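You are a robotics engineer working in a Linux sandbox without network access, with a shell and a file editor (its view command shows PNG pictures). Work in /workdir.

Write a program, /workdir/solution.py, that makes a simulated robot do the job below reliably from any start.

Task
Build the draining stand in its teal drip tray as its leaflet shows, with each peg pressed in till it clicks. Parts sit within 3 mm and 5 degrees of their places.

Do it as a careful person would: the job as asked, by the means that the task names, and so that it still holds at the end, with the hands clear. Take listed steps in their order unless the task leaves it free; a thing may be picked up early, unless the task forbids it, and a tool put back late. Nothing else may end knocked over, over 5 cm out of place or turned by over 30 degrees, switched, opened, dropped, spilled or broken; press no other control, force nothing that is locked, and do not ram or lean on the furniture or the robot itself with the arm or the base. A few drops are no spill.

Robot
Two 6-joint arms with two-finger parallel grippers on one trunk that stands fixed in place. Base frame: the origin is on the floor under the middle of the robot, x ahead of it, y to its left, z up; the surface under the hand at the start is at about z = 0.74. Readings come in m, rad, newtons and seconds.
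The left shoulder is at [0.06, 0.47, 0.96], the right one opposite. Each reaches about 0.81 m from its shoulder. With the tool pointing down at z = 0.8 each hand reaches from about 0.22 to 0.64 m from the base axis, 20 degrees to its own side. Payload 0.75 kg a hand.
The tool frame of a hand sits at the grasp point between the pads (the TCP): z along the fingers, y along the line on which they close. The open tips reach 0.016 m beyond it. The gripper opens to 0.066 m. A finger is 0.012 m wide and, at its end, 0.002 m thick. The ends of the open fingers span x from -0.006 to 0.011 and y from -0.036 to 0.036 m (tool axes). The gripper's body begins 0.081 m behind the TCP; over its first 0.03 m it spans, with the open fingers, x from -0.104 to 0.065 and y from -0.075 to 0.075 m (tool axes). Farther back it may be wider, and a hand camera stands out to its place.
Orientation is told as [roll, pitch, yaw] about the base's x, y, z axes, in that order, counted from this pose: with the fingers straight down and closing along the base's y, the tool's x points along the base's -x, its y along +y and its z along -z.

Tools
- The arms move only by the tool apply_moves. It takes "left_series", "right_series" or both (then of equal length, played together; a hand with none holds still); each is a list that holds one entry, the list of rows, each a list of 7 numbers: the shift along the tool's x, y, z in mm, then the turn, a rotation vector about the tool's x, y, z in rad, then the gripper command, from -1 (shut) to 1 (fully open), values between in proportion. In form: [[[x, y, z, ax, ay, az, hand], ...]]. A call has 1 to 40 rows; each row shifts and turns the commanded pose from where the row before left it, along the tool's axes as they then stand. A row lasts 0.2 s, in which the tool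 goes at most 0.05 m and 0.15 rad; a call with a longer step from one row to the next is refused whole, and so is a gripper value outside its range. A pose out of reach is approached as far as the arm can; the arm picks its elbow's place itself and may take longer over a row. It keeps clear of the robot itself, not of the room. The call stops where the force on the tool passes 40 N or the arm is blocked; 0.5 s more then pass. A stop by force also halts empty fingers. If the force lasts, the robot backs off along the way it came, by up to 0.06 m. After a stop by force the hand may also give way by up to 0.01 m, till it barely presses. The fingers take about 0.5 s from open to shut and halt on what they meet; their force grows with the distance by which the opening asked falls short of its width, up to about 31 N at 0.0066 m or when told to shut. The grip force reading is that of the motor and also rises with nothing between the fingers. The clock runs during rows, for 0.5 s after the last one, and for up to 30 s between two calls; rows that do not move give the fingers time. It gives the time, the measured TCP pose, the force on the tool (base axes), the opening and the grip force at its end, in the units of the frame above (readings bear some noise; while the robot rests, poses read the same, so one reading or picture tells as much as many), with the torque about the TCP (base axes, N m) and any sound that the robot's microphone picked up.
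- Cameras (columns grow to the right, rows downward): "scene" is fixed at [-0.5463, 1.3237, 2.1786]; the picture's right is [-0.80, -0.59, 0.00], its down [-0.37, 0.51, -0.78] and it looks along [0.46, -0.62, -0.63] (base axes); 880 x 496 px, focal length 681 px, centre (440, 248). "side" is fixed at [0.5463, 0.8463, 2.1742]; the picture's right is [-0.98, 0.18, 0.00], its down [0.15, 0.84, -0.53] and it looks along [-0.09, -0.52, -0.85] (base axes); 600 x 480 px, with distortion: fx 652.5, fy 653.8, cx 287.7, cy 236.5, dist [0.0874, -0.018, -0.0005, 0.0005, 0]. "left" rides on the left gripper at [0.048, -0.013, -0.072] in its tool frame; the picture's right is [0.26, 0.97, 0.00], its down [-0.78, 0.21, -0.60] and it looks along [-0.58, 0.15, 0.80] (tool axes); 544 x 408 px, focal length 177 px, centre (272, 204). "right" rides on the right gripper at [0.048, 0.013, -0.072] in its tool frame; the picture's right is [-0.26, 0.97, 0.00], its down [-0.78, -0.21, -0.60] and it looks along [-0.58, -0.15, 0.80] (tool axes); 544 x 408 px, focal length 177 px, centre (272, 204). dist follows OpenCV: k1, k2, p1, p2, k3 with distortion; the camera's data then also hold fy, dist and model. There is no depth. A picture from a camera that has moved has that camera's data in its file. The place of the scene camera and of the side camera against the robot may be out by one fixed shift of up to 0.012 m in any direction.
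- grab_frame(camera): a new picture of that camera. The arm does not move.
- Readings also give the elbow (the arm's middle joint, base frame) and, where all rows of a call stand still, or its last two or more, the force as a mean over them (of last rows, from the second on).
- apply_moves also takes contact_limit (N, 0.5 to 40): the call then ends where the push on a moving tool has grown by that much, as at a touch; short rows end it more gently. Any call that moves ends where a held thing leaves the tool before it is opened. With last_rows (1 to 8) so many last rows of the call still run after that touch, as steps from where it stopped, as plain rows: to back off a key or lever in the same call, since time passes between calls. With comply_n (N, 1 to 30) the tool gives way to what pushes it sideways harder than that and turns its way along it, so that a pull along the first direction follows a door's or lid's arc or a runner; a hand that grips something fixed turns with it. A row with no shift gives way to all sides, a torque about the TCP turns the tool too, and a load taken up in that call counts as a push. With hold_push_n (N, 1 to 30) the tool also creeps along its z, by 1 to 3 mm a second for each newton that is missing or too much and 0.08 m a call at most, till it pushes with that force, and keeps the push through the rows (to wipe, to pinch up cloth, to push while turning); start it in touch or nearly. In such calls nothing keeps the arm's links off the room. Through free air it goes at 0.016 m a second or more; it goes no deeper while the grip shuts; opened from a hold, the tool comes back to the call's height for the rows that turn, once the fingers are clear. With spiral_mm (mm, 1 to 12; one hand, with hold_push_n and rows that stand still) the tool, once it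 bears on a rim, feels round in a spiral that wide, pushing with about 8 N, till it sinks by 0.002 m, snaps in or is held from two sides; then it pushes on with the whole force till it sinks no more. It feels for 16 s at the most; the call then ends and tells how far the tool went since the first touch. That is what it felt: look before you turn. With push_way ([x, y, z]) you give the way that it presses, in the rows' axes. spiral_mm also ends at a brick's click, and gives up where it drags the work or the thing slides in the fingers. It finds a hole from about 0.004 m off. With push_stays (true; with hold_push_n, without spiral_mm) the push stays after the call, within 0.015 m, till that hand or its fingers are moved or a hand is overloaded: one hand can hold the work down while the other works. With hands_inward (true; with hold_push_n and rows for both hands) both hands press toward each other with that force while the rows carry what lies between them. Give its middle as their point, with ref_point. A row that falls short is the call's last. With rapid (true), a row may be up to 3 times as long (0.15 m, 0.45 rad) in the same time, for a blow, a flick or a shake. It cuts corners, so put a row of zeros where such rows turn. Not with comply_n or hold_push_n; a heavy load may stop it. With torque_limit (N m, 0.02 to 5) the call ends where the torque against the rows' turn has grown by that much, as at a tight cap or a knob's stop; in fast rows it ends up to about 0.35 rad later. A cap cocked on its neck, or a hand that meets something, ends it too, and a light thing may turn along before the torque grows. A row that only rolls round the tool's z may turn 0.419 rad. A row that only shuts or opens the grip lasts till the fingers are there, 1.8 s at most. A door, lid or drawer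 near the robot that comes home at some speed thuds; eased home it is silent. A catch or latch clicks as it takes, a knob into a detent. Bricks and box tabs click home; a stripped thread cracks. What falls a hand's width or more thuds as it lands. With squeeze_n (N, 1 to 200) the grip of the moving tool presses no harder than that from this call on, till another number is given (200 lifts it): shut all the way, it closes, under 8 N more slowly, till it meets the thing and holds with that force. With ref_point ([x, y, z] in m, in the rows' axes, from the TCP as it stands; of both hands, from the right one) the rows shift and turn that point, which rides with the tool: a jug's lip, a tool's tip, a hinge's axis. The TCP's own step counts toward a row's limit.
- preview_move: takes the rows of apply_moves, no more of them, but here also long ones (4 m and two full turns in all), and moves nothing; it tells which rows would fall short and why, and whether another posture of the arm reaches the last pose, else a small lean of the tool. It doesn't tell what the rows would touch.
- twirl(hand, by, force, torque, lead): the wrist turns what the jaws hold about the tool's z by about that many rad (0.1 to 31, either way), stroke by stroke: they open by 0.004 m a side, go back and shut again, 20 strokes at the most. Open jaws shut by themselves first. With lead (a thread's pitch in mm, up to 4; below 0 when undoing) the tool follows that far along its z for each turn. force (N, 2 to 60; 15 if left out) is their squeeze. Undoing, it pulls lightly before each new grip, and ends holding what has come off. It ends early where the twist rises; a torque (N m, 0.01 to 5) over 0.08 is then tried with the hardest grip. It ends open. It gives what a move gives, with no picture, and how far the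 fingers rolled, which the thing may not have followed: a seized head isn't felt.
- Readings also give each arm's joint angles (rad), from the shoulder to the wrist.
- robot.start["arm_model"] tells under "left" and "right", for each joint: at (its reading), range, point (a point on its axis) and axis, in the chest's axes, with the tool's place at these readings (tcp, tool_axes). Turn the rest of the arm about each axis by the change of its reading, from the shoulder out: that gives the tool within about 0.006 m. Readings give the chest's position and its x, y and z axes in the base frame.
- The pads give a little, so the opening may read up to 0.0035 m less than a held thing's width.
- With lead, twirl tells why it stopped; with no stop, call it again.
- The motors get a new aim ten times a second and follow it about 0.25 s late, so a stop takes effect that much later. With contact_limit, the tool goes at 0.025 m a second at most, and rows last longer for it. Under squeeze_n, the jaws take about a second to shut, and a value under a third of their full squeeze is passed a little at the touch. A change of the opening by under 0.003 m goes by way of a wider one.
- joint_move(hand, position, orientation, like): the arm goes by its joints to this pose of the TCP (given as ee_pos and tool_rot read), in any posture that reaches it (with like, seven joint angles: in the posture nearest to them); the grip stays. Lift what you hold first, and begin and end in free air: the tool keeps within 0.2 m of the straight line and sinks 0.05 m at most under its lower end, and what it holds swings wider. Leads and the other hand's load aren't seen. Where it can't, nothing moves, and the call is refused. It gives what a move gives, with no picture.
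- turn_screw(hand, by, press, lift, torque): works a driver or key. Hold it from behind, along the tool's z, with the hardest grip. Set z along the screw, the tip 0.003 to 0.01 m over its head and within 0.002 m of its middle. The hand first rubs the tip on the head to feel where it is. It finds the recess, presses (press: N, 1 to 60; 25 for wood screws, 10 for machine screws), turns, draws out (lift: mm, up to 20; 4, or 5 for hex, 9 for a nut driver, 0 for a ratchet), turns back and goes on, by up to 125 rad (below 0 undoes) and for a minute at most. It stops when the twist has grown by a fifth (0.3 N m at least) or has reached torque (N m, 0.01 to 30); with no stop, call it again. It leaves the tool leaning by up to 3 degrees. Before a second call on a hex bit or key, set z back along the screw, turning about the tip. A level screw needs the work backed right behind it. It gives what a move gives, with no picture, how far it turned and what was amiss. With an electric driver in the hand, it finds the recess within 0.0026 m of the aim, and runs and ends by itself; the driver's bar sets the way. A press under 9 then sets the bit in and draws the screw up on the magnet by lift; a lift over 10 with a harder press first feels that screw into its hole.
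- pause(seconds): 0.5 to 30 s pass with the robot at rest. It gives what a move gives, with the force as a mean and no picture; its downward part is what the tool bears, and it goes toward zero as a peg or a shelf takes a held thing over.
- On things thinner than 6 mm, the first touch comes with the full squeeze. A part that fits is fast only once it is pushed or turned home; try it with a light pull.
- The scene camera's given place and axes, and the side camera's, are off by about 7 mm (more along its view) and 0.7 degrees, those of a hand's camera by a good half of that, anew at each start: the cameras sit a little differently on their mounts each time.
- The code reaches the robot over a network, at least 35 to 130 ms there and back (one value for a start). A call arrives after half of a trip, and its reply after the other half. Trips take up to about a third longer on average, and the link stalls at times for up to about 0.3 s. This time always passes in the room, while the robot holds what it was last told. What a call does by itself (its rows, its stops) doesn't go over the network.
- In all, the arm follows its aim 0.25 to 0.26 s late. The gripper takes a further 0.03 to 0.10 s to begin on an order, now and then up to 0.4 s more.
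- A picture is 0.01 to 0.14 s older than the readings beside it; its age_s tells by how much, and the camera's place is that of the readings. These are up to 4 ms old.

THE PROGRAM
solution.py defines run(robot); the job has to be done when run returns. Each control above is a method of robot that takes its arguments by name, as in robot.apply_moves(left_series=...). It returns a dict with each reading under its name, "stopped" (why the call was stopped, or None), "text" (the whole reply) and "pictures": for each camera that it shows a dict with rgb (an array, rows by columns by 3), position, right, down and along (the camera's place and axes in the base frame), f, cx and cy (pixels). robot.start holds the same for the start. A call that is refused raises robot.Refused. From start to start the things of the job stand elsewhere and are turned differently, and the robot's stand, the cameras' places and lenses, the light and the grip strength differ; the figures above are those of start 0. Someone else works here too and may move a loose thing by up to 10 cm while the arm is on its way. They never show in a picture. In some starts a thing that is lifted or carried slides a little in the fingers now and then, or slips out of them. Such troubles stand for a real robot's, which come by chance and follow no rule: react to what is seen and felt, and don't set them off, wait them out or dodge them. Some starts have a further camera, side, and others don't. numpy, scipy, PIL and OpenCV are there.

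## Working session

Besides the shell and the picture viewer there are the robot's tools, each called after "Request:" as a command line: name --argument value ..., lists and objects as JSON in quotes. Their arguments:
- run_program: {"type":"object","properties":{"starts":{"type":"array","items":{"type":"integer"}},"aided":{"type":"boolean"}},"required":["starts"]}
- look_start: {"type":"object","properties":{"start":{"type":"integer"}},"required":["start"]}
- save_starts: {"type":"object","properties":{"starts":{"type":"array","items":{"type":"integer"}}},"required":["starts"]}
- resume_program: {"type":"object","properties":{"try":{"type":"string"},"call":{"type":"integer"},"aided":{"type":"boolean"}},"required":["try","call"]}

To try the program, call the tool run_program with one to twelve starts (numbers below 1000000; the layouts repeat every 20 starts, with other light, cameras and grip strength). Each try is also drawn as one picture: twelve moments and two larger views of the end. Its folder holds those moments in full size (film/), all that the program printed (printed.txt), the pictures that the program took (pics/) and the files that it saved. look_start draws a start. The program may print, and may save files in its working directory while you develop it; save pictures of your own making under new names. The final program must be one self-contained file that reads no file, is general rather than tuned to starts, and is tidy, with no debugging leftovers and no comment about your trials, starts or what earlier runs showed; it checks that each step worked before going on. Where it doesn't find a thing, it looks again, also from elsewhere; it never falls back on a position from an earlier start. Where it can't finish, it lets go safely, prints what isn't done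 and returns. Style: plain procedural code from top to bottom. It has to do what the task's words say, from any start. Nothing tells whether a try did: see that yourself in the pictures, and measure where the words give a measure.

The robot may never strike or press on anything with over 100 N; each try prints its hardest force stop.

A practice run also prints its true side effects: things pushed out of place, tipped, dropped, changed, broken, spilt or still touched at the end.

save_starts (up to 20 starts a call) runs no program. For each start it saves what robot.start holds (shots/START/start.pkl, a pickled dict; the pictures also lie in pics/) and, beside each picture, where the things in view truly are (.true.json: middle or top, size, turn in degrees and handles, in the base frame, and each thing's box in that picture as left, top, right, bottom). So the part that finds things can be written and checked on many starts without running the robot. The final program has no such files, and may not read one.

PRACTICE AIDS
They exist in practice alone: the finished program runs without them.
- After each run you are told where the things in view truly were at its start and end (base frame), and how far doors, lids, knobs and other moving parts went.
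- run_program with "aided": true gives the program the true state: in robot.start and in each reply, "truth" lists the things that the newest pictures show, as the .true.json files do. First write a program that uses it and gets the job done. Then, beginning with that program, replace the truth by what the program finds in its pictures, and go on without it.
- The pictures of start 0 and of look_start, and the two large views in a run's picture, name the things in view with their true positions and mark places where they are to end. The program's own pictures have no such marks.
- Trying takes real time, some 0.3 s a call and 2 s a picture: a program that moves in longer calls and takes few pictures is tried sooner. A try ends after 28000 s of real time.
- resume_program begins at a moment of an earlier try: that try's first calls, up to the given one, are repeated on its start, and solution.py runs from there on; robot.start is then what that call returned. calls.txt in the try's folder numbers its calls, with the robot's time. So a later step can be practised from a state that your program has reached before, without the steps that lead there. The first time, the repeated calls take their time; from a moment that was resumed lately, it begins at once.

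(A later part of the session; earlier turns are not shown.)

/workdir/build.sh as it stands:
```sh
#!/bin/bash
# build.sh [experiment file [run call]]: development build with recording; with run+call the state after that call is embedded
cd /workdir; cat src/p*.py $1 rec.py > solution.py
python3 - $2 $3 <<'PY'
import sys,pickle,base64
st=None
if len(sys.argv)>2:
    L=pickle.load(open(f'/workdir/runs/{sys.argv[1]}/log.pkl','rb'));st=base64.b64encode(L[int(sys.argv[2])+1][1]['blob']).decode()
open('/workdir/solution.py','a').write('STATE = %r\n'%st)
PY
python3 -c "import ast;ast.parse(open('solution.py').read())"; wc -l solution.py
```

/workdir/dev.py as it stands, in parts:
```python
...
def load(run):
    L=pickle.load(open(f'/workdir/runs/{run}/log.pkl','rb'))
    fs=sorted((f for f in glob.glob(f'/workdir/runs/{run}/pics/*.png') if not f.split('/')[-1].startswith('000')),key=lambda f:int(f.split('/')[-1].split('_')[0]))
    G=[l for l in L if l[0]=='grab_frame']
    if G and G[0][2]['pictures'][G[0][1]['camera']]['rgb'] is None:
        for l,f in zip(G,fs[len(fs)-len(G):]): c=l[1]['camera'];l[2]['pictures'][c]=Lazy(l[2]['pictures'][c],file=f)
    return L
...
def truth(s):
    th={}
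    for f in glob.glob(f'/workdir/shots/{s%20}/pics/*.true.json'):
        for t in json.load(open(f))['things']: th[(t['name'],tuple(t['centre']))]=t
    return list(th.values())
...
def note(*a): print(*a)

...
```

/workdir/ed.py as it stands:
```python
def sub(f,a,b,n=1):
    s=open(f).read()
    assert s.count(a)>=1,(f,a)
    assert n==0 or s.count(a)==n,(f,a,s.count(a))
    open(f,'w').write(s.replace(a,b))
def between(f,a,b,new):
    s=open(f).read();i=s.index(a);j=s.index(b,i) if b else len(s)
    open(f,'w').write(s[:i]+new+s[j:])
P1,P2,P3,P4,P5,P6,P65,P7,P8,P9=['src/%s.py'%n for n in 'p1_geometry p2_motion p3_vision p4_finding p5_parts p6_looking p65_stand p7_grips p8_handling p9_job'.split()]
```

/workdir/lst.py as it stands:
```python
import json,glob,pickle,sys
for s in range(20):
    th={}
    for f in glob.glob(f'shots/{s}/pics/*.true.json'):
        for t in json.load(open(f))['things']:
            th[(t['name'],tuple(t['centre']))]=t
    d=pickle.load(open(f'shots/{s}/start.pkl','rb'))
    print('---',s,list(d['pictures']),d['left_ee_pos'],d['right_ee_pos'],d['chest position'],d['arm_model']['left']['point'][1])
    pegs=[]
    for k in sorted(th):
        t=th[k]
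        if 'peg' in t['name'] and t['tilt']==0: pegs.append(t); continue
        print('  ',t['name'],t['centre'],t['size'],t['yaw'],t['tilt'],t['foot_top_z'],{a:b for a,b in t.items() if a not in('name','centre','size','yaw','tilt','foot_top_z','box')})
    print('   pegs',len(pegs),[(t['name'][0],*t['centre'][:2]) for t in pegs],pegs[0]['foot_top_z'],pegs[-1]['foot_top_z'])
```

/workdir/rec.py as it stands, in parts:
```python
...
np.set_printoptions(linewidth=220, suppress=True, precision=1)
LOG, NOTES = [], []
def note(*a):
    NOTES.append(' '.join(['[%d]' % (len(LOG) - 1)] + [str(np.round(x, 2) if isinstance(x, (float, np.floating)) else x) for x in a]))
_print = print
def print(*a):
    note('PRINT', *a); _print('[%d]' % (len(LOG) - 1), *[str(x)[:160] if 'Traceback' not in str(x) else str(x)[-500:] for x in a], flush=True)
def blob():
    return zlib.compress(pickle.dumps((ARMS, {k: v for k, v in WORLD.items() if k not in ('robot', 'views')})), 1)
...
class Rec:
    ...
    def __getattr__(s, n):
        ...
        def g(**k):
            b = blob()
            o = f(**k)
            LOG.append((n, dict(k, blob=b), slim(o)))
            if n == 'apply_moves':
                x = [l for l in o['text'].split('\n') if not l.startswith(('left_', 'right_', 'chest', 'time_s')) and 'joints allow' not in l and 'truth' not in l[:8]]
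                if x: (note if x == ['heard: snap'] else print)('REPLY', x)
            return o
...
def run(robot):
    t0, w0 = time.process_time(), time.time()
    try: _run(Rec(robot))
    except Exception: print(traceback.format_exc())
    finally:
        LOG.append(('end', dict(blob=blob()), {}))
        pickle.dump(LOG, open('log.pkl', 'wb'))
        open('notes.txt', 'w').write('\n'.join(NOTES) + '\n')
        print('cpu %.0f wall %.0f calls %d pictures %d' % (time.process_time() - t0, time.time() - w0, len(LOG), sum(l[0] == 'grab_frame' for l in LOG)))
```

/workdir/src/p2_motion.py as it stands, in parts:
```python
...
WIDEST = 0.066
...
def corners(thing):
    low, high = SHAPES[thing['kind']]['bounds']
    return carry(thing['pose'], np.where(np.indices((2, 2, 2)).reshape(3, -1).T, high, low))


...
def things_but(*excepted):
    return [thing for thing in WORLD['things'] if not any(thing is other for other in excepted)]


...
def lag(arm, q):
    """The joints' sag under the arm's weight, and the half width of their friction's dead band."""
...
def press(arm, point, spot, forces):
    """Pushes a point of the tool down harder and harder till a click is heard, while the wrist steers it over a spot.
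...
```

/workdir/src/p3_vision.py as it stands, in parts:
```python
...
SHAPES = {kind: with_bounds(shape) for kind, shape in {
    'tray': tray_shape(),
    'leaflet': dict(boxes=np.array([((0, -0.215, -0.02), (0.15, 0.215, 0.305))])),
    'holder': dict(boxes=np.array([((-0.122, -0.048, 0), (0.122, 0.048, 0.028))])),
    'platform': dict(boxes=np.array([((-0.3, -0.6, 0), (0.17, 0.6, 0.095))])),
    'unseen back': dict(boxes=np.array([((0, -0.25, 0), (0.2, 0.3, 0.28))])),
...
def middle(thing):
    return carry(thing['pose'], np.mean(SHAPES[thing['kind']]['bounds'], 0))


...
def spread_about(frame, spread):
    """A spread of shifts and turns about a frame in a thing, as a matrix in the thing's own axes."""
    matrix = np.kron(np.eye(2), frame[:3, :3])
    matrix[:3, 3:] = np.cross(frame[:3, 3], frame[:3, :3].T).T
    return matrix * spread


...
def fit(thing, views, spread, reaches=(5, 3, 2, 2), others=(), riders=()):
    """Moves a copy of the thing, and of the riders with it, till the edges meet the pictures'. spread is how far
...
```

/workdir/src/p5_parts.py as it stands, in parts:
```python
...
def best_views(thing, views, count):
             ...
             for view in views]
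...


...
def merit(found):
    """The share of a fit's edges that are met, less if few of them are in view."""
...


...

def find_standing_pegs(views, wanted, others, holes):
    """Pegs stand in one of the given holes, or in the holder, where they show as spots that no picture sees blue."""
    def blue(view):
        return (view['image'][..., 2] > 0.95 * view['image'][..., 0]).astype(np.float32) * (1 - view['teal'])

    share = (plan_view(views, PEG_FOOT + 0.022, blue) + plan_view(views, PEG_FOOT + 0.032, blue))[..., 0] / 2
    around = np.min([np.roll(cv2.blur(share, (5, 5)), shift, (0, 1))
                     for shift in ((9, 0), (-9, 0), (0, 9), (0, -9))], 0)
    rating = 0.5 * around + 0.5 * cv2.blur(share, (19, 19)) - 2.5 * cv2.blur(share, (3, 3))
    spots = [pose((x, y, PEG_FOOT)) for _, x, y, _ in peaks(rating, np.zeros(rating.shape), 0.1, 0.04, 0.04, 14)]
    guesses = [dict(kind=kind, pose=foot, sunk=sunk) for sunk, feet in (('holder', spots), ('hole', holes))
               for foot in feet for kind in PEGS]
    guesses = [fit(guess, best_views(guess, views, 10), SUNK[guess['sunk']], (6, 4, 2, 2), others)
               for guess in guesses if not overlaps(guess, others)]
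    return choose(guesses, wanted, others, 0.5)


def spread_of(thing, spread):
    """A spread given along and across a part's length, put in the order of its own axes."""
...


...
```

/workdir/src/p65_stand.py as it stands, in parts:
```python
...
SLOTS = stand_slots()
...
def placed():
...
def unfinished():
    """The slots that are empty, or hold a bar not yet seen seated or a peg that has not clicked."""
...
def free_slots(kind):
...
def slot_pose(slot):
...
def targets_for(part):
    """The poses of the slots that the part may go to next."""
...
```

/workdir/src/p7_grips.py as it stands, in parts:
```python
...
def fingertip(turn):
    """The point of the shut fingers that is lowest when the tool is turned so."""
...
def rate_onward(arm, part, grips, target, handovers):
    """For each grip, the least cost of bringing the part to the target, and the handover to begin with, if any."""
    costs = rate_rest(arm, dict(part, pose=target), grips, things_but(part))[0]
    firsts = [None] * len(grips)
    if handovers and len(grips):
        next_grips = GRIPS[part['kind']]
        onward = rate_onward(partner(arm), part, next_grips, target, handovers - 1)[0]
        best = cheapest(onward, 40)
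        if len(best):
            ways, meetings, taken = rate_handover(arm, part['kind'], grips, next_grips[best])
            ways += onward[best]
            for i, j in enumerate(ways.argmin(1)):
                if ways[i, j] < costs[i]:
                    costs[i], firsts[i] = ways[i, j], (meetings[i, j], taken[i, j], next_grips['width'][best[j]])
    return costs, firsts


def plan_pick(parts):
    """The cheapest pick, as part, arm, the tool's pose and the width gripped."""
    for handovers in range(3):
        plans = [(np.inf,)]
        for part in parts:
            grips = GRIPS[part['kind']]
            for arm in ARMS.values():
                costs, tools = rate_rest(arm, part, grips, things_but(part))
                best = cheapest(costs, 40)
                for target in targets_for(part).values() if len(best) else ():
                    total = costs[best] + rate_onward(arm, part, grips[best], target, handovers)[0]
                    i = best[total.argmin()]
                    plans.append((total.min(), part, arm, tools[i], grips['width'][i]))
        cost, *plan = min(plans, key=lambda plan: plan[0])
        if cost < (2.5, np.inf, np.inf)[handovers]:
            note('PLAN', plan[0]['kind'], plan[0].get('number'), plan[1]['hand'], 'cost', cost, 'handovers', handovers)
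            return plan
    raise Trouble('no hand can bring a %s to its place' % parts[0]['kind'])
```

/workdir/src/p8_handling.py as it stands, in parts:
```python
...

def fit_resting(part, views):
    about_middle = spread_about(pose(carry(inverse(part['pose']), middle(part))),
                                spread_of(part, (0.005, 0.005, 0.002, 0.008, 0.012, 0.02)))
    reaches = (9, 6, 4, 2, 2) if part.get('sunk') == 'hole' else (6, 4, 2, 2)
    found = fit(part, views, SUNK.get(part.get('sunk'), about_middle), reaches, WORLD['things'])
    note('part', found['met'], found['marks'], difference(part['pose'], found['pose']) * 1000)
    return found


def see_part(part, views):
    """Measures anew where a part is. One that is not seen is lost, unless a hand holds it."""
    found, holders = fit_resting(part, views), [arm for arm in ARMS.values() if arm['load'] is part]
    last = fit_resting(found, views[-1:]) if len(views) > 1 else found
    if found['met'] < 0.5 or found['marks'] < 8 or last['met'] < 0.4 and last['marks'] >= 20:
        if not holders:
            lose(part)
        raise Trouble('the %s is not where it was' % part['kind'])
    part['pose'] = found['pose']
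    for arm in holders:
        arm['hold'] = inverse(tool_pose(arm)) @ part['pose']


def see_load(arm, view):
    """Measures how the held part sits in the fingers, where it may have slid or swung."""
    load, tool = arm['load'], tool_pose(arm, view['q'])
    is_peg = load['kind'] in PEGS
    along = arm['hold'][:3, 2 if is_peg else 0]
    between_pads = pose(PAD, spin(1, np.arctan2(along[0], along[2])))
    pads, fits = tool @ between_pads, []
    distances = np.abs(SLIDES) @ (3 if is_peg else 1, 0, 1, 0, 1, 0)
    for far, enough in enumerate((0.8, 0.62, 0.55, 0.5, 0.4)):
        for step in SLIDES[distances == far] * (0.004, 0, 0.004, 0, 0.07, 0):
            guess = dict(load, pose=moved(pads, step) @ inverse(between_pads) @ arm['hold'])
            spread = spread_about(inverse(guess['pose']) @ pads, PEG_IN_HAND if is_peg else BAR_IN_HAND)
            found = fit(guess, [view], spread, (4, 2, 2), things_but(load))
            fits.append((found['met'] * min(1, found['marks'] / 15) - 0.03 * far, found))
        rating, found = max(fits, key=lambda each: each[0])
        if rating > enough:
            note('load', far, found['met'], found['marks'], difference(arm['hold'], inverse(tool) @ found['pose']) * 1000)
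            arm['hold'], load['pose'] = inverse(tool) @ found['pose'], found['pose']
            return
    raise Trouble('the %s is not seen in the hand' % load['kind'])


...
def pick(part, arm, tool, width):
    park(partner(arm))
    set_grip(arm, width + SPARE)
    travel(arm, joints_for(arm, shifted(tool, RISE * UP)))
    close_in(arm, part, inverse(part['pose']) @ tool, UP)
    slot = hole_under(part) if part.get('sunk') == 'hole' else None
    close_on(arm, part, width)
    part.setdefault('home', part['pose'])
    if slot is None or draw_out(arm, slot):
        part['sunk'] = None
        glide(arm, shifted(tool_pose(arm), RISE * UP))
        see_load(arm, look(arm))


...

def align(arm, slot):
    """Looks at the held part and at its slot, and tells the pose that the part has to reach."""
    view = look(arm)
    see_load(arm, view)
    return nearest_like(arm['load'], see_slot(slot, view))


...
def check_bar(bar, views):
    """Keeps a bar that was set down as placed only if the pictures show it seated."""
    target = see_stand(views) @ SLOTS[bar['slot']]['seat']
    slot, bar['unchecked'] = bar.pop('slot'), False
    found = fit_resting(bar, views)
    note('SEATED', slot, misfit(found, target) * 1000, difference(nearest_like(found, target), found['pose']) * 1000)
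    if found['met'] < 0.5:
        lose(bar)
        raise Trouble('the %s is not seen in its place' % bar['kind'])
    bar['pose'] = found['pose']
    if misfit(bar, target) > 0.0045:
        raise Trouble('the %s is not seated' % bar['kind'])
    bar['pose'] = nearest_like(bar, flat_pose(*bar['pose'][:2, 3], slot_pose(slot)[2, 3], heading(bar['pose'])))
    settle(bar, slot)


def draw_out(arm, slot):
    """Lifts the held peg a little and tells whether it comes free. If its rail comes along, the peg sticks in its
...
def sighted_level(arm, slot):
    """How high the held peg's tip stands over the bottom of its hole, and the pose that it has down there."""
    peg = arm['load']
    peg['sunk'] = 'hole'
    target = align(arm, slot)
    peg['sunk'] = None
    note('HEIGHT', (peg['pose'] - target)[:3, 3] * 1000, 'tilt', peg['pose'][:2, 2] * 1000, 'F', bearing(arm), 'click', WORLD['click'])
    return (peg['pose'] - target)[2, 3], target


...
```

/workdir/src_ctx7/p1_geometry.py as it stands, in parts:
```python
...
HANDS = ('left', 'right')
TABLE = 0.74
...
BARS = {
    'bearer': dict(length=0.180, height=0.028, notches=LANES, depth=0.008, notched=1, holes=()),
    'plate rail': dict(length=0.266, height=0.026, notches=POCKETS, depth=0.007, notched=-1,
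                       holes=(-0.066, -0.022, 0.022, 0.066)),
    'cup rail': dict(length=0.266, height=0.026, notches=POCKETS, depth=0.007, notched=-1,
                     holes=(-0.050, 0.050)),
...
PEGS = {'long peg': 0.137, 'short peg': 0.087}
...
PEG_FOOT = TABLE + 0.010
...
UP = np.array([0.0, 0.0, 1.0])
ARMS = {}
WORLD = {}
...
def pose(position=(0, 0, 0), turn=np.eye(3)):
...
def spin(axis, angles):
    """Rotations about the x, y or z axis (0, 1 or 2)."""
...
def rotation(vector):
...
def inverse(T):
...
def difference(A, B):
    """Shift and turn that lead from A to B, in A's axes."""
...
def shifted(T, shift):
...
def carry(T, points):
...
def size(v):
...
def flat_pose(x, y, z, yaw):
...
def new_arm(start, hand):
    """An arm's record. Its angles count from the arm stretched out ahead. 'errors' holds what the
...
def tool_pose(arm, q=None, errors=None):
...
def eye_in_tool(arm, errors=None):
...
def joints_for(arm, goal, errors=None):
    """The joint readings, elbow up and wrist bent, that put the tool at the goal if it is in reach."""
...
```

```bash
cd /workdir && python3 - <<'EOF'
from ed import *
sub(P8,'''    last = fit_resting(found, views[-1:]) if len(views) > 1 else found
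''','''    last = fit_resting(dict(part, pose=found['pose']), views[-1:]) if len(views) > 1 else found
    if last['marks'] >= 20 and last['met'] > found['met'] + 0.25:
        found = last
''')
between(P8,"def fit_resting(","def see_part(",'''def fit_resting(part, views, others):
    if part.get('sunk'):
        found = fit_standing(part, views, others)
    else:
        spread = spread_of(part, (0.005, 0.005, 0.002, 0.008, 0.012, 0.02))
        found = fit(part, views, spread_about(pose(carry(inverse(part['pose']), middle(part))), spread), (6, 4, 2, 2), others)
    note('part', found['met'], found['marks'], difference(part['pose'], found['pose']) * 1000)
    return found


''')
sub(P8,"fit_resting(part, views), [arm","fit_resting(part, views, things_but(part)), [arm")
sub(P8,"views[-1:]) if len","views[-1:], things_but(part)) if len")
sub(P8,"fit_resting(bar, views)","fit_resting(bar, views, things_but(bar))")
sub(P9,"fit_resting(part, views)","fit_resting(part, views, things_but(part))")
sub(P5,'''def find_standing_pegs(''','''def fit_standing(peg, views, others):
    """Fits a peg that stands upright in the holder, or in a hole, where it may lean to any side."""
    leans = [(0, 0, 0)] + list(0.09 * spin(2, np.arange(6) * np.pi / 3)[..., 0]) * (peg['sunk'] == 'hole')
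    guesses = [dict(peg, pose=pose(peg['pose'][:3, 3], rotation(lean))) for lean in leans]
    return max((fit(guess, views, SUNK[peg['sunk']], (6, 4, 2, 2), others) for guess in guesses),
               key=lambda found: merit(found) - 0.5 * size(found['pose'][:2, 2]))


def find_standing_pegs(''')
sub(P5,"fit(guess, best_views(guess, views, 10), SUNK[guess['sunk']], (6, 4, 2, 2), others)\n               for","fit_standing(guess, best_views(guess, views, 10), others) for")
sub(P8,"def see_load(arm, view):\n    \"\"\"Measures how the held part sits in the fingers, where it may have slid or swung.\"\"\"",
"def see_load(arm, view, sunk=None):\n    \"\"\"Measures how the held part sits in the fingers, where it may have slid or swung.\"\"\"")
sub(P8,"inverse(between_pads) @ arm['hold'])","inverse(between_pads) @ arm['hold'], sunk=sunk)")
sub(P8,'''def align(arm, slot):''','''def align(arm, slot, sunk=None):''')
sub(P8,"    see_load(arm, view)\n","    see_load(arm, view, sunk)\n")
sub(P8,'''    peg = arm['load']
    peg['sunk'] = 'hole'
    target = align(arm, slot)
    peg['sunk'] = None
''','''    peg, target = arm['load'], align(arm, slot, 'hole')
''')
sub(P8,'''    part.setdefault('home', part['pose'])
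    if slot is None or draw_out(arm, slot):
        part['sunk'] = None
''','''    part.update(home=part.get('home', part['pose']), sunk=None)
    if slot is None or draw_out(arm, slot):
''')
# dev cap
sub('rec.py',"            b = blob()\n","            if LOG[-1][2].get('time_s', 0) - s.start['time_s'] > CAP or sum('Setback' in x for x in NOTES) > MAXSET: raise Capped()\n            b = blob()\n")
sub('rec.py',"LOG, NOTES = [], []","LOG, NOTES = [], []\nCAP, MAXSET = 2100, 9\nclass Capped(Exception): pass")
sub('rec.py',"    except Exception: print(","    except Capped: print('CAPPED', unfinished())\n    except Exception: print(")
sub('rec.py',"print('cpu %.0f wall %.0f calls","print('sim %.0f' % max(l[2].get('time_s', 0) for l in LOG), 'cpu %.0f wall %.0f calls")
EOF
cat t14.py | head -40; python3 lst.py | head -8 | cut -c1-220; python3 -c "
from dev import *
for t in truth(1): print(t)" | cut -c1-200
```

```text
from dev import *
import pickle
def world(s):
    st=pickle.load(open(f'shots/{s}/start.pkl','rb'))
    for h in HANDS: ARMS[h]=new_arm(st,h)
    th=[]
    for t in truth(s):
        k=[k for k in SHAPES if k in t['name']]
        if not k: continue
        k=k[0];c=np.array(t['centre']);y=np.radians(t.get('turn',t.get('yaw',0)))
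        if any(o['kind']==k and size(middle(o)-c)<0.005 for o in th): continue
        if k=='tray': T=flat_pose(c[0],c[1],TABLE,y)
        elif k in PEGS: T=pose((c[0],c[1],PEG_FOOT))
        elif k in BARS: T=flat_pose(*c,y)@pose(turn=spin(0,np.pi/2*(t['tilt']>45)))@pose((0,0,0.003*(0<t['tilt']<45)))
        else: continue
        th.append(dict(kind=k,pose=T))
    tray=[t for t in th if t['kind']=='tray'][0]
    if tray['pose'][:3,1]@(tray['pose'][:3,3]-ARMS['right']['shoulder'])<0: tray['pose']=tray['pose']@pose(turn=spin(2,np.pi))
    th.append(dict(kind='leaflet',pose=flat_pose(max(0.62,corners(tray)[:,0].max()+0.03),0,TABLE,0)@pose(turn=spin(1,0.46))))
    WORLD.update(things=th,tray=tray,chance=np.random.default_rng(0))
    return tray
SL=[('bearer',flat_pose(p,0,0.017,np.pi/2)) for p in POCKETS]+[(k,flat_pose(0,l,0.029,0)) for k,l in zip(('plate rail','plate rail','cup rail'),LANES)]
SL+=[('long peg',pose((x,LANES[2],0.027))) for x in BARS['cup rail']['holes']]+[('short peg',pose((x,l,0.027))) for l in LANES[1::-1] for x in BARS['plate rail']['holes']]
if __name__=='__main__':
  print({k:len(g) for k,g in GRIPS.items()})
  for s in map(int,sys.argv[1:]):
    tray=world(s);done=set();out=[];t0=time.time()
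    while len(done)<len(SL):
        kind=SL[min(set(range(15))-done)][0]
        tg={i:tray['pose']@T for i,(k,T) in enumerate(SL) if k==kind and i not in done}
        parts=[t for t in WORLD['things'] if t['kind']==kind and 'seat' not in t]
        if kind in PEGS: tg=dict([min(tg.items())]);parts=sorted(parts,key=lambda t:t['pose'][0,3])[:2]
        pl=plan_pick(parts,tg)
        if pl is None: out.append(kind+' NONE');part=parts[0];n=min(tg)
        else:
            c,part,n,arm,tool,w=pl
            G=np.array([(inverse(part['pose'])@tool,w,0)],GRIP)
            cc,f=rate_onward(arm,part,G,tg[n],2 if c>6 else 1)
            g=G['pose'][0];ln=np.degrees(np.arccos(-g[2,2]))
            out.append('%s%d:%s%s %.1f(%d,%d)'%(kind[0],n,arm['hand'][0].upper(),'>' if f[0] else '',c,ln,g[0,3]*1000 if kind in BARS else (PEGS[kind]-g[2,3])*1000))
--- 0 ['scene', 'right', 'left', 'side'] [0.3492, 0.0488, 0.9783] [0.4106, -0.384, 1.0152] [0.0, -0.0, 0.9599] [0.06, 0.47, 0.0]
   cross bearer [0.534, 0.152, 0.762] [0.18, 0.02, 0.028] 177.0 0 [0.748, 0.776] {}
   cross bearer [0.56, 0.228, 0.762] [0.18, 0.02, 0.028] -18.0 0 [0.748, 0.776] {}
   cup rail [0.46, 0.305, 0.761] [0.266, 0.02, 0.026] 0.0 0 [0.748, 0.774] {}
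   drip tray [0.436, -0.051, 0.747] [0.29, 0.21, 0.014] -86.0 0 [0.74, 0.754] {}
   plate rail [0.46, 0.355, 0.761] [0.266, 0.02, 0.026] 0.0 0 [0.748, 0.774] {}
   plate rail [0.516, 0.453, 0.753] [0.266, 0.02, 0.026] 7.0 0 [0.74, 0.766] {}
   pegs 10 [('l', 0.543, -0.398), ('l', 0.548, -0.352), ('s', 0.352, -0.375), ('s', 0.358, -0.33), ('s', 0.4, -0.381), ('s', 0.405, -0.335), ('s', 0.448, -0.386), ('s', 0.453, -0.341), ('s', 0.495, -0.392), ('s', 0.501, 
{'name': 'drip tray', 'centre': [0.399, -0.001, 0.747], 'size': [0.29, 0.21, 0.014], 'yaw': 93.0, 'tilt': 0, 'foot_top_z': [0.74, 0.754], 'box': [170, 101, 314, 212]}
{'name': 'cross bearer', 'centre': [0.435, 0.245, 0.762], 'size': [0.18, 0.02, 0.028], 'yaw': 4.0, 'tilt': 0, 'foot_top_z': [0.748, 0.776], 'box': [318, 168, 354, 228]}
{'name': 'cross bearer', 'centre': [0.554, -0.019, 0.754], 'size': [0.18, 0.02, 0.028], 'yaw': 86.0, 'tilt': 0, 'foot_top_z': [0.74, 0.768], 'box': [189, 203, 258, 231]}
{'name': 'plate rail', 'centre': [0.463, 0.456, 0.75], 'size': [0.266, 0.02, 0.026], 'yaw': 14.0, 'tilt': 90, 'foot_top_z': [0.74, 0.76], 'box': [391, 180, 427, 229]}
{'name': 'plate rail', 'centre': [0.431, 0.295, 0.761], 'size': [0.266, 0.02, 0.026], 'yaw': 4.0, 'tilt': 0, 'foot_top_z': [0.748, 0.774], 'box': [350, 153, 385, 204]}
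{'name': 'cup rail', 'centre': [0.428, 0.345, 0.761], 'size': [0.266, 0.02, 0.026], 'yaw': 4.0, 'tilt': 0, 'foot_top_z': [0.748, 0.774], 'box': [350, 157, 407, 248]}
{'name': 'short peg', 'centre': [0.318, -0.262, 0.793], 'size': [0.013, 0.013, 0.087], 'yaw': -106.0, 'tilt': 0, 'foot_top_z': [0.75, 0.837], 'box': [59, 89, 108, 99]}
{'name': 'short peg', 'centre': [0.305, -0.306, 0.793], 'size': [0.013, 0.013, 0.087], 'yaw': -106.0, 'tilt': 0, 'foot_top_z': [0.75, 0.837], 'box': [21, 69, 79, 82]}
{'name': 'short peg', 'centre': [0.364, -0.275, 0.793], 'size': [0.013, 0.013, 0.087], 'yaw': -106.0, 'tilt': 0, 'foot_top_z': [0.75, 0.837], 'box': [61, 114, 107, 128]}
{'name': 'short peg', 'centre': [0.351, -0.32, 0.793], 'size': [0.013, 0.013, 0.087], 'yaw': -106.0, 'tilt': 0, 'foot_top_z': [0.75, 0.837], 'box': [26, 100, 80, 112]}
{'name': 'short peg', 'centre': [0.41, -0.289, 0.793], 'size': [0.013, 0.013, 0.087], 'yaw': -106.0, 'tilt': 0, 'foot_top_z': [0.75, 0.837], 'box': [63, 137, 105, 154]}
{'name': 'short peg', 'centre': [0.397, -0.333, 0.793], 'size': [0.013, 0.013, 0.087], 'yaw': -106.0, 'tilt': 0, 'foot_top_z': [0.75, 0.837], 'box': [30, 126, 80, 140]}
{'name': 'short peg', 'centre': [0.456, -0.302, 0.793], 'size': [0.013, 0.013, 0.087], 'yaw': -106.0, 'tilt': 0, 'foot_top_z': [0.75, 0.837], 'box': [85, 156, 104, 162]}
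{'name': 'short peg', 'centre': [0.444, -0.346, 0.793], 'size': [0.013, 0.013, 0.087], 'yaw': -106.0, 'tilt': 0, 'foot_top_z': [0.75, 0.837], 'box': [34, 149, 79, 163]}
{'name': 'long peg', 'centre': [0.502, -0.316, 0.818], 'size': [0.013, 0.013, 0.137], 'yaw': -106.0, 'tilt': 0, 'foot_top_z': [0.75, 0.887]}
{'name': 'long peg', 'centre': [0.49, -0.36, 0.818], 'size': [0.013, 0.013, 0.137], 'yaw': -106.0, 'tilt': 0, 'foot_top_z': [0.75, 0.887]}Traceback (most recent call last):
  File "/workdir/lst.py", line 13, in <module>
    print('  ',t['name'],t['centre'],t['size'],t['yaw'],t['tilt'],t['foot_top_z'],{a:b for a,b in t.items() if a not in('name','centre','size','yaw','tilt','foot_top_z','box')})
    ~~~~~^^^^^^^^^^^^^^^^^^^^^^^^^^^^^^^^^^^^^^^^^^^^^^^^^^^^^^^^^^^^^^^^^^^^^^^^^^^^^^^^^^^^^^^^^^^^^^^^^^^^^^^^^^^^^^^^^^^^^^^^^^^^^^^^^^^^^^^^^^^^^^^^^^^^^^^^^^^^^^^^^^^^^^^^
BrokenPipeError: [Errno 32] Broken pipe
```

```bash
cd /workdir && cat > mock.py <<'EOF'
# kinematic dry run of the whole job with perfect perception: tests planner and control flow
from dev import *
import dev,traceback
G=vars(dev);S=dict(t=0,calls=0,looks=0);OUT=[]
def note(*a):
    if a[0]=='PLAN': OUT.append('| %s%s %s %.1f'%(a[1][0],'' if a[2] is None else a[2],a[3][0].upper(),a[5]))
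    if a[0]=='BRING': OUT.append(('>' if a[5]=='handover' else '')+'%s(%.1f)'%(a[1],a[4]))
    if a[0]=='PRESSED': OUT.append('P')
def right(peg,slot):
    h=SLOTS[slot]['hole'];n=peg['number']%4;last=len(BARS[SLOTS[SLOTS[slot]['on'][0]]['kind']]['holes'])-1
    return h==(last-n if S['flip'][SLOTS[slot]['on'][0]] else n)
def play(arm,aims):
    S['t']+=0.2*len(aims)+0.6;S['calls']+=1
    arm['aim']=aims[-1].copy();q=aims[-1]-lag(arm,aims[-1])[0];arm['force']=np.zeros(3);low=None
    T=tool_pose(arm,q)
    if arm['load']:
        P=T@arm['hold']
        for slot in free_slots(arm['load']['kind']):
            d=(P-slot_pose(slot))[:3,3]
            if size(d[:2])<0.02: low=d[2]-(0.0055 if arm['load']['kind'] in PEGS and right(arm['load'],slot) else 0);S['slot']=slot
    elif arm['opening']<0.005:
        for slot,p in placed().items():
            if p['kind'] in PEGS and not p.get('clicked'):
                d=(T@fingertip(T))[:3,3]-carry(p['pose'],PEGS[p['kind']]*UP)
                if size(d[:2])<0.02: low=d[2]
    if low is not None and low<0:
        q=joints_for(arm,shifted(T,-low*UP));arm['force']=np.array([0,0,-low*500])
        if low<-0.028 and (not arm['load'] or arm['load']['kind'] in PEGS and right(arm['load'],S['slot']) and arm['load']['number']%2): WORLD['click']=True
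    arm['q']=q
    if arm['load']: arm['load']['pose']=tool_pose(arm)@arm['hold']
def set_grip(arm,o): arm['opening']=o or S['w'];arm['grip']=2*o/WIDEST-1;S['t']+=1.4
_c=G['close_on']
def close_on(arm,part,w): S['w']=w;_c(arm,part,w)
def look(arm): S['looks']+=1;return dict(q=arm['q'],pose=tool_pose(arm)@eye_in_tool(arm))
def fit(thing,*a,**k): return dict(thing,met=1.0,marks=60)
G.update(note=note,play=play,set_grip=set_grip,close_on=close_on,look=look,fit=fit)
class R: Refused=KeyError
def world(s):
    st=pickle.load(open(f'shots/{s}/start.pkl','rb'))
    for h in HANDS: ARMS[h]=new_arm(st,h)
    th=[]
    for t in truth(s):
        k=[k for k in SHAPES if k in t['name']]
        if not k: continue
        k=k[0];c=np.array(t['centre']);y=np.radians(t.get('turn',t.get('yaw',0)))
        if any(o['kind']==k and size(middle(o)-c)<0.005 for o in th): continue
        if k=='tray': T=flat_pose(c[0],c[1],TABLE,y)
        elif k in PEGS: T=pose((c[0],c[1],PEG_FOOT))
        elif k in BARS: T=flat_pose(*c,y)@pose(turn=spin(0,np.pi/2*(t['tilt']>45)))@pose((0,0,0.003*(0<t['tilt']<45)))
        else: continue
        th.append(dict(kind=k,pose=T,tried=[],sunk='holder' if k in PEGS else None))
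    tray=[t for t in th if t['kind']=='tray'][0]
    if tray['pose'][:3,1]@(tray['pose'][:3,3]-ARMS['right']['shoulder'])<0: tray['pose']=tray['pose']@pose(turn=spin(2,np.pi))
    th.append(dict(kind='leaflet',pose=flat_pose(max(0.62,corners(tray)[:,0].max()+0.03),0,TABLE,0)@pose(turn=spin(1,0.46))))
    th.append(dict(kind='platform', pose=pose((0, 0, TABLE))))
    WORLD.update(things=th,tray=tray,chance=np.random.default_rng(0),robot=R,lost=[],click=False,setbacks=0)
    S.update(t=0,calls=0,looks=0,flip=np.random.default_rng(s).integers(0,2,5));OUT.clear()
if __name__=='__main__':
  for s in map(int,sys.argv[1:]):
    world(s);t0=time.time()
    try: G['work']()
    except Exception: print(traceback.format_exc()[-700:])
    print(s,'sim %.0f calls %d looks %d cpu %.0f'%(S['t'],S['calls'],S['looks'],time.time()-t0),' '.join(OUT),flush=True)
EOF
time python3 mock.py 0 1
```

```text
The stand is built, and every peg has clicked.
0 sim 1112 calls 377 looks 152 cpu 29 | b L 1.0 0(0.6) | b L 3.0 >1(1.9) 1(0.5) | p L 0.9 2(0.2) | p L 1.9 3(0.8) | c L 2.6 >4(2.2) 4(0.2) | l8 R 0.3 6(0.2) >5(7.6) 5(0.4) P | l9 R 0.3 6(0.2) | s0 R 0.2 10(0.1) 7(0.3) P | s1 R 0.3 8(0.2) | s2 R 0.2 9(0.1) P | s3 R 0.2 10(0.1) | s4 R 0.2 14(0.0) P | s5 R 0.2 13(0.1) | s6 R 0.2 12(0.1) P | s7 R 0.3 11(0.2)
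The stand is built, and every peg has clicked.
1 sim 1095 calls 364 looks 147 cpu 32 | b L 0.8 0(0.5) | b R 3.0 1(0.6) | p L 0.3 2(0.2) | p L 2.5 >3(1.7) 3(0.2) | c L 0.9 4(0.4) | l8 R 0.3 6(0.2) 5(inf) >5(3.1) >5(1.9) 5(0.6) P | l9 R 0.3 6(0.2) | s0 R 0.2 10(0.1) P | s1 R 0.5 9(0.4) | s2 R 0.7 8(0.3) P | s3 R 1.0 7(0.3) | s4 R 0.2 14(0.0) P | s5 R 0.2 13(0.1) | s6 R 0.3 12(0.2) P | s7 R 0.4 11(0.3)
real	1m1.228s
user	0m59.815s
sys	0m1.519s
```

```bash
cd /workdir && python3 - <<'EOF'
from ed import *
between(P7,"                for target in targets_for(part).values() if len(best)","        cost, *plan",'''                if len(best):
                    onward = np.array([rate_onward(arm, part, grips[best], target, handovers)[0]
                                       for target in targets_for(part).values()])
                    total = costs[best] + onward.min(0)
                    fallback = np.minimum(onward, 6).max(0) * (part['kind'] in PEGS)
                    i = np.argmin(total + fallback)
                    plans.append((total[i], part, arm, tools[best[i]], grips['width'][best[i]]))
''')
sub(P7,'''"""The cheapest pick, as part, arm, the tool's pose and the width gripped."""''','''"""The cheapest pick, as part, arm, the tool's pose and the width gripped. A peg's grip should also serve
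    for the other holes that it may have to try."""''')
EOF
(python3 mock.py 0 1 2 3 4 5 6 7 8 9 > m1.txt 2>&1 &) ; python3 mock.py 10 11 12 13 14 15 16 17 18 19 > m2.txt 2>&1; sleep 15; cat m1.txt m2.txt | grep -v "is built"
```

```text
0 sim 1071 calls 369 looks 147 cpu 30 | b L 1.0 0(0.6) | b L 3.0 >1(1.9) 1(0.5) | p L 0.9 2(0.2) | p L 1.9 3(0.8) | c L 2.6 >4(2.2) 4(0.2) | l8 R 0.5 6(0.1) 5(0.3) P | l9 R 0.3 6(0.2) | s0 R 0.2 10(0.1) 7(0.3) P | s1 R 0.3 8(0.2) | s2 R 0.2 9(0.1) P | s3 R 0.2 10(0.1) | s4 R 0.2 14(0.0) P | s5 R 0.2 13(0.1) | s6 R 0.2 12(0.1) P | s7 R 0.3 11(0.2)
1 sim 1049 calls 354 looks 137 cpu 31 | b L 0.8 0(0.5) | b R 3.0 1(0.6) | p L 0.3 2(0.2) | p L 2.5 >3(1.7) 3(0.2) | c L 0.9 4(0.4) | l8 R 0.5 6(0.1) 5(0.6) P | l9 R 0.3 6(0.2) | s0 R 0.4 10(0.1) P | s1 R 0.5 9(0.4) | s2 R 0.7 8(0.3) P | s3 R 1.0 7(0.3) | s4 R 0.2 14(0.1) P | s5 R 0.2 13(0.1) | s6 R 0.3 12(0.2) P | s7 R 0.4 11(0.3)
2 sim 1046 calls 363 looks 142 cpu 26 | b L 1.0 0(0.6) | b R 1.2 1(0.6) | p L 0.8 2(0.5) | p L 1.4 3(0.7) | c L 2.9 4(1.3) | l8 R 1.3 6(0.2) 5(0.5) P | l9 R 0.6 6(0.3) | s0 R 0.5 10(0.1) 7(0.6) P | s1 R 0.6 8(0.2) | s2 R 0.4 9(0.3) P | s3 R 0.3 10(0.1) | s4 R 0.2 14(0.1) 11(0.4) P | s5 R 0.3 12(0.2) | s6 R 0.2 13(0.1) P | s7 R 0.2 14(0.1)
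3 sim 1070 calls 350 looks 139 cpu 27 | b L 1.6 0(0.9) | b L 3.1 >1(2.2) 1(0.6) | p L 2.5 >2(1.8) 2(0.1) | p L 2.9 >3(1.9) 3(0.2) | c L 1.6 4(0.6) | l8 R 0.5 5(0.1) P | l9 R 0.6 6(0.2) | s0 R 0.2 7(0.1) P | s1 R 0.3 8(0.2) | s2 R 0.3 9(0.2) P | s3 R 0.4 10(0.3) | s4 R 0.1 11(0.0) P | s5 R 0.2 12(0.1) | s6 R 0.2 13(0.1) P | s7 R 0.3 14(0.2)
4 sim 1015 calls 341 looks 137 cpu 27 | b R 0.8 1(0.5) | b L 2.0 0(1.4) | p L 2.1 2(1.3) | p L 2.5 >3(2.2) 3(0.2) | c L 3.0 >4(2.6) 4(0.6) | l8 R 0.5 6(0.1) P | l9 R 1.0 5(0.6) | s0 R 0.2 10(0.1) P | s1 R 0.4 9(0.3) | s2 R 0.6 8(0.5) P | s3 R 0.9 7(0.6) | s4 R 0.2 14(0.1) P | s5 R 0.2 13(0.1) | s6 R 0.3 12(0.2) P | s7 R 0.4 11(0.2)
5 sim 1089 calls 384 looks 144 cpu 26 | b L 1.2 0(0.8) | b L 3.0 >1(2.7) 1(0.5) | p L 1.4 2(0.6) | p L 1.5 3(0.4) | c L 2.1 4(1.1) | l8 R 0.5 6(0.1) 5(0.2) P | l9 R 0.3 6(0.2) | s0 R 0.2 10(0.1) P | s1 R 0.3 9(0.2) | s2 R 0.3 8(0.2) P | s3 R 0.5 7(0.4) | s4 R 0.2 14(0.0) 11(0.1) P | s5 R 0.2 12(0.1) | s6 R 0.2 13(0.0) P | s7 R 0.1 14(0.0) P
6 sim 1021 calls 356 looks 137 cpu 26 | b R 0.9 1(0.5) | b L 1.5 0(1.1) | p L 1.4 2(0.6) | p L 2.4 3(1.0) | c L 2.8 >4(2.2) 4(0.2) | l8 R 0.5 6(0.1) P | l9 R 0.6 5(0.3) | s0 R 0.2 10(0.1) 7(0.3) P | s1 R 0.3 8(0.2) | s2 R 0.2 9(0.1) P | s3 R 0.2 10(0.1) | s4 R 0.2 14(0.0) P | s5 R 0.2 13(0.1) | s6 R 0.2 12(0.1) P | s7 R 0.3 11(0.2)
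7 sim 1054 calls 352 looks 142 cpu 30 | b L 1.3 0(0.7) | b L 3.0 >1(2.8) 1(0.5) | p L 1.7 2(0.6) | p L 2.6 >3(1.9) 3(0.1) | c L 2.6 >4(2.2) 4(0.2) | l8 R 0.5 6(0.1) P | l9 R 0.7 5(0.3) | s0 R 0.2 10(0.1) P | s1 R 0.4 9(0.3) | s2 R 0.6 8(0.4) P | s3 R 0.9 7(0.2) | s4 R 0.2 14(0.0) P | s5 R 0.2 13(0.1) | s6 R 0.3 12(0.2) P | s7 R 0.4 11(0.3)
8 sim 1117 calls 368 looks 147 cpu 26 | b L 1.2 0(0.8) | b L 3.5 >1(3.3) 1(1.0) | p L 2.6 >3(1.9) 3(0.1) | p L 2.7 >2(1.9) 2(0.1) | c L 1.2 4(0.9) | l8 R 0.5 5(0.1) P | l9 R 0.6 6(0.3) | s0 R 0.2 7(0.1) 10(0.3) P | s1 R 0.3 9(0.2) | s2 R 0.2 8(0.1) P | s3 R 0.2 7(0.1) | s4 R 0.2 11(0.0) P | s5 R 0.2 12(0.1) | s6 R 0.3 13(0.2) P | s7 R 0.4 14(0.3)
9 sim 1099 calls 362 looks 147 cpu 28 | b L 1.1 0(0.7) | b L 3.7 >1(2.9) 1(1.1) | p L 2.7 >2(1.9) 2(0.1) | p L 2.9 >3(2.2) 3(0.2) | c L 1.0 4(0.4) | l8 R 0.5 5(0.2) P | l9 R 1.1 6(0.7) | s0 R 0.2 7(0.1) P | s1 R 0.4 8(0.3) | s2 R 0.6 9(0.5) P | s3 R 1.0 10(0.6) | s4 R 0.2 11(0.1) 14(0.1) P | s5 R 0.2 13(0.1) | s6 R 0.2 12(0.1) P | s7 R 0.2 11(0.1)
10 sim 1127 calls 393 looks 154 cpu 27 | b L 1.4 0(0.8) | b L 2.8 >1(2.2) 1(0.5) | p L 1.8 2(0.6) | p L 3.1 >3(2.1) 3(0.1) | c L 2.8 >4(2.4) 4(0.3) | l8 R 0.5 6(0.1) P | l9 R 0.7 5(0.3) | s0 R 0.2 10(0.1) 7(0.3) P | s1 R 0.3 8(0.2) | s2 R 0.2 9(0.1) P | s3 R 0.2 10(0.1) | s4 R 0.2 14(0.0) 11(0.1) P | s5 R 0.2 12(0.1) | s6 R 0.2 13(0.1) P | s7 R 0.1 14(0.0) P
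11 sim 1030 calls 359 looks 136 cpu 33 | b L 0.7 0(0.5) | b L 3.2 >1(2.8) 1(0.7) | p L 0.2 2(0.2) | p L 0.6 3(0.1) | c L 2.8 4(0.1) | l8 R 0.4 6(0.1) P | l9 R 0.6 5(0.2) | s0 R 0.2 10(0.1) 7(0.3) P | s1 R 0.3 8(0.2) | s2 R 0.2 9(0.1) P | s3 R 0.2 10(0.1) | s4 R 0.2 14(0.1) P | s5 R 0.2 13(0.1) | s6 R 0.3 12(0.2) P | s7 R 0.4 11(0.3)
Not done: long peg, long peg, short peg, short peg, short peg, short peg, short peg, short peg, short peg, short peg
12 sim 4109 calls 1697 looks 604 cpu 61 | b L 1.6 0(1.0) | b L 3.1 >1(2.8) 1(0.6) | p L 1.8 2(0.8) | p L 5.5 >3(4.4) 3(2.1) | c L 4.7 4(inf) >4(4.4) >4(3.4) 4(1.1) | l8 R 1.5 6(0.4) 5(0.9) 6(0.4) 5(0.9) 6(0.4) 5(0.9) 6(0.4) 5(0.9) 6(0.4) 5(0.9) 6(0.4) 5(0.9) 6(0.4) 5(0.9) 6(0.4) 5(0.9) 6(0.4) 5(0.9) 6(0.4) 5(0.9) 6(0.4) 5(0.9) 6(0.4) 5(0.9) 6(0.4) 5(0.9) 6(0.4) 5(0.9) 6(0.4) 5(0.9) 6(0.4) 5(0.9) 6(0.4) 5(0.9) 6(0.4) 5(0.9) 6(0.4) 5(0.9) 6(0.4) 5(0.9) 6(0.4) 5(0.9) 6(0.4) 5(0.9) 6(0.4) 5(0.9) 6(0.4) 5(0.9) 6(0.4) 5(0.9) 6(0.4) 5(0.9) 6(0.4) 5(0.9) 6(0.4) 5(0.9) 6(0.4) 5(0.9) 6(0.4) 5(0.9) 6(0.4) 5(0.9) 6(0.4) 5(0.9) 6(0.4) 5(0.9) 6(0.4) 5(0.9) 6(0.4) 5(0.9) 6(0.4) 5(0.9) 6(0.4) 5(0.9) 6(0.4) 5(0.9) 6(0.4) 5(0.9) 6(0.4) 5(0.9) 6(0.4) 5(0.9) 6(0.4) 5(0.9) 6(0.4) 5(0.9) 6(0.4) 5(0.9) 6(0.4) 5(0.9) 6(0.4) 5(0.9) 6(0.4) 5(0.9) 6(0.4) 5(0.9) 6(0.4) 5(0.9) 6(0.4) 5(0.9) 6(0.4) 5(0.9) 6(0.4) 5(0.9) 6(0.4) 5(0.9) 6(0.4) 5(0.9) home(0.2)
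13 sim 1049 calls 356 looks 142 cpu 30 | b L 1.1 0(0.7) | b L 2.9 >1(2.3) 1(0.5) | p L 0.9 2(0.4) | p L 2.4 3(1.0) | c L 2.6 >4(1.9) 4(0.2) | l8 R 0.6 6(0.1) 5(0.7) P | l9 R 0.3 6(0.2) | s0 R 0.4 10(0.1) P | s1 R 0.6 9(0.1) | s2 R 0.8 8(0.3) P | s3 R 1.1 7(0.4) | s4 R 0.2 14(0.1) P | s5 R 0.2 13(0.1) | s6 R 0.4 12(0.2) P | s7 R 0.6 11(0.5)
14 sim 1161 calls 387 looks 149 cpu 29 | b L 1.4 0(0.8) | b L 3.6 >1(3.1) 1(1.1) | p L 2.4 >3(1.9) 3(0.1) | p L 2.7 >2(2.0) 2(0.0) | c L 2.3 4(1.4) | l8 R 0.3 5(0.1) P | l9 R 0.5 6(0.2) | s0 R 0.2 7(0.1) P | s1 R 0.3 8(0.2) | s2 R 0.5 9(0.3) P | s3 R 0.9 10(0.4) | s4 R 0.2 11(0.0) 14(0.1) P | s5 R 0.2 13(0.1) | s6 R 0.2 12(0.0) P | s7 R 0.1 11(0.0) P
15 sim 1020 calls 351 looks 142 cpu 30 | b R 1.0 1(0.5) | b L 1.2 0(0.8) | p L 1.1 2(0.6) | p L 2.7 >3(2.1) 3(0.1) | c L 2.8 >4(2.4) 4(0.3) | l8 R 0.5 6(0.1) 5(0.5) P | l9 R 0.3 6(0.2) | s0 R 0.2 10(0.1) P | s1 R 0.4 9(0.3) | s2 R 0.7 8(0.3) P | s3 R 1.0 7(0.3) | s4 R 0.2 14(0.1) P | s5 R 0.2 13(0.1) | s6 R 0.3 12(0.2) P | s7 R 0.4 11(0.3)
16 sim 1008 calls 349 looks 137 cpu 24 | b L 1.1 0(0.8) | b L 3.8 >1(2.8) 1(0.5) | p L 1.6 2(0.6) | p L 1.9 3(0.5) | c L 1.5 4(0.5) | l8 R 0.6 6(0.2) P | l9 R 0.7 5(0.4) | s0 R 0.2 10(0.1) 7(0.2) P | s1 R 0.3 8(0.2) | s2 R 0.3 9(0.2) P | s3 R 0.3 10(0.1) | s4 R 0.2 14(0.1) P | s5 R 0.2 13(0.1) | s6 R 0.2 12(0.1) P | s7 R 0.3 11(0.2)
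17 sim 1163 calls 403 looks 156 cpu 30 | b R 0.9 1(0.5) | b L 2.1 0(1.0) | p L 2.5 >2(1.9) 2(0.1) | p L 2.6 >3(1.9) 3(0.1) | c L 2.7 >4(2.1) 4(0.4) | l8 R 0.5 6(0.1) 5(0.4) P | l9 R 0.3 6(0.2) | s0 R 0.2 10(0.1) 7(0.4) P | s1 R 0.3 8(0.2) | s2 R 0.2 9(0.1) P | s3 R 0.2 10(0.1) | s4 R 0.2 14(0.0) 11(0.1) P | s5 R 0.2 12(0.1) | s6 R 0.2 13(0.1) P | s7 R 0.1 14(0.0) P
18 sim 1110 calls 365 looks 147 cpu 25 | b L 1.4 0(0.7) | b L 2.1 1(1.2) | p L 2.5 >3(1.9) 3(0.1) | p L 2.6 >2(1.9) 2(0.1) | c L 1.3 4(0.9) | l8 R 0.5 5(0.1) 6(0.9) P | l9 R 0.3 5(0.1) | s0 R 0.4 7(0.1) 10(0.6) P | s1 R 0.6 9(0.2) | s2 R 0.3 8(0.2) P | s3 R 0.2 7(0.1) | s4 R 0.4 11(0.1) P | s5 R 0.3 12(0.2) | s6 R 0.6 13(0.4) P | s7 R 1.3 14(0.6)
19 sim 1142 calls 377 looks 152 cpu 29 | b L 1.5 0(0.9) | b L 3.0 >1(2.8) 1(0.5) | p L 2.2 2(1.1) | p L 2.6 >3(1.9) 3(0.1) | c L 3.1 >4(2.2) 4(0.4) | l8 R 1.3 6(0.2) 5(0.4) P | l9 R 0.4 6(0.3) | s0 R 0.4 10(0.1) P | s1 R 0.6 9(0.2) | s2 R 0.9 8(0.4) P | s3 R 1.3 7(0.6) | s4 R 0.2 14(0.1) 11(0.4) P | s5 R 0.3 12(0.1) | s6 R 0.2 13(0.1) P | s7 R 0.2 14(0.1)
```

```bash
cd /workdir && ./build.sh
(nohup sh -c 'for i in $(seq 1 200); do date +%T; free -m | sed -n 2p; ps aux --sort=-rss | grep -c python; sleep 30; done' > mon.txt 2>&1 &)
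```

```text
2091 solution.py
```

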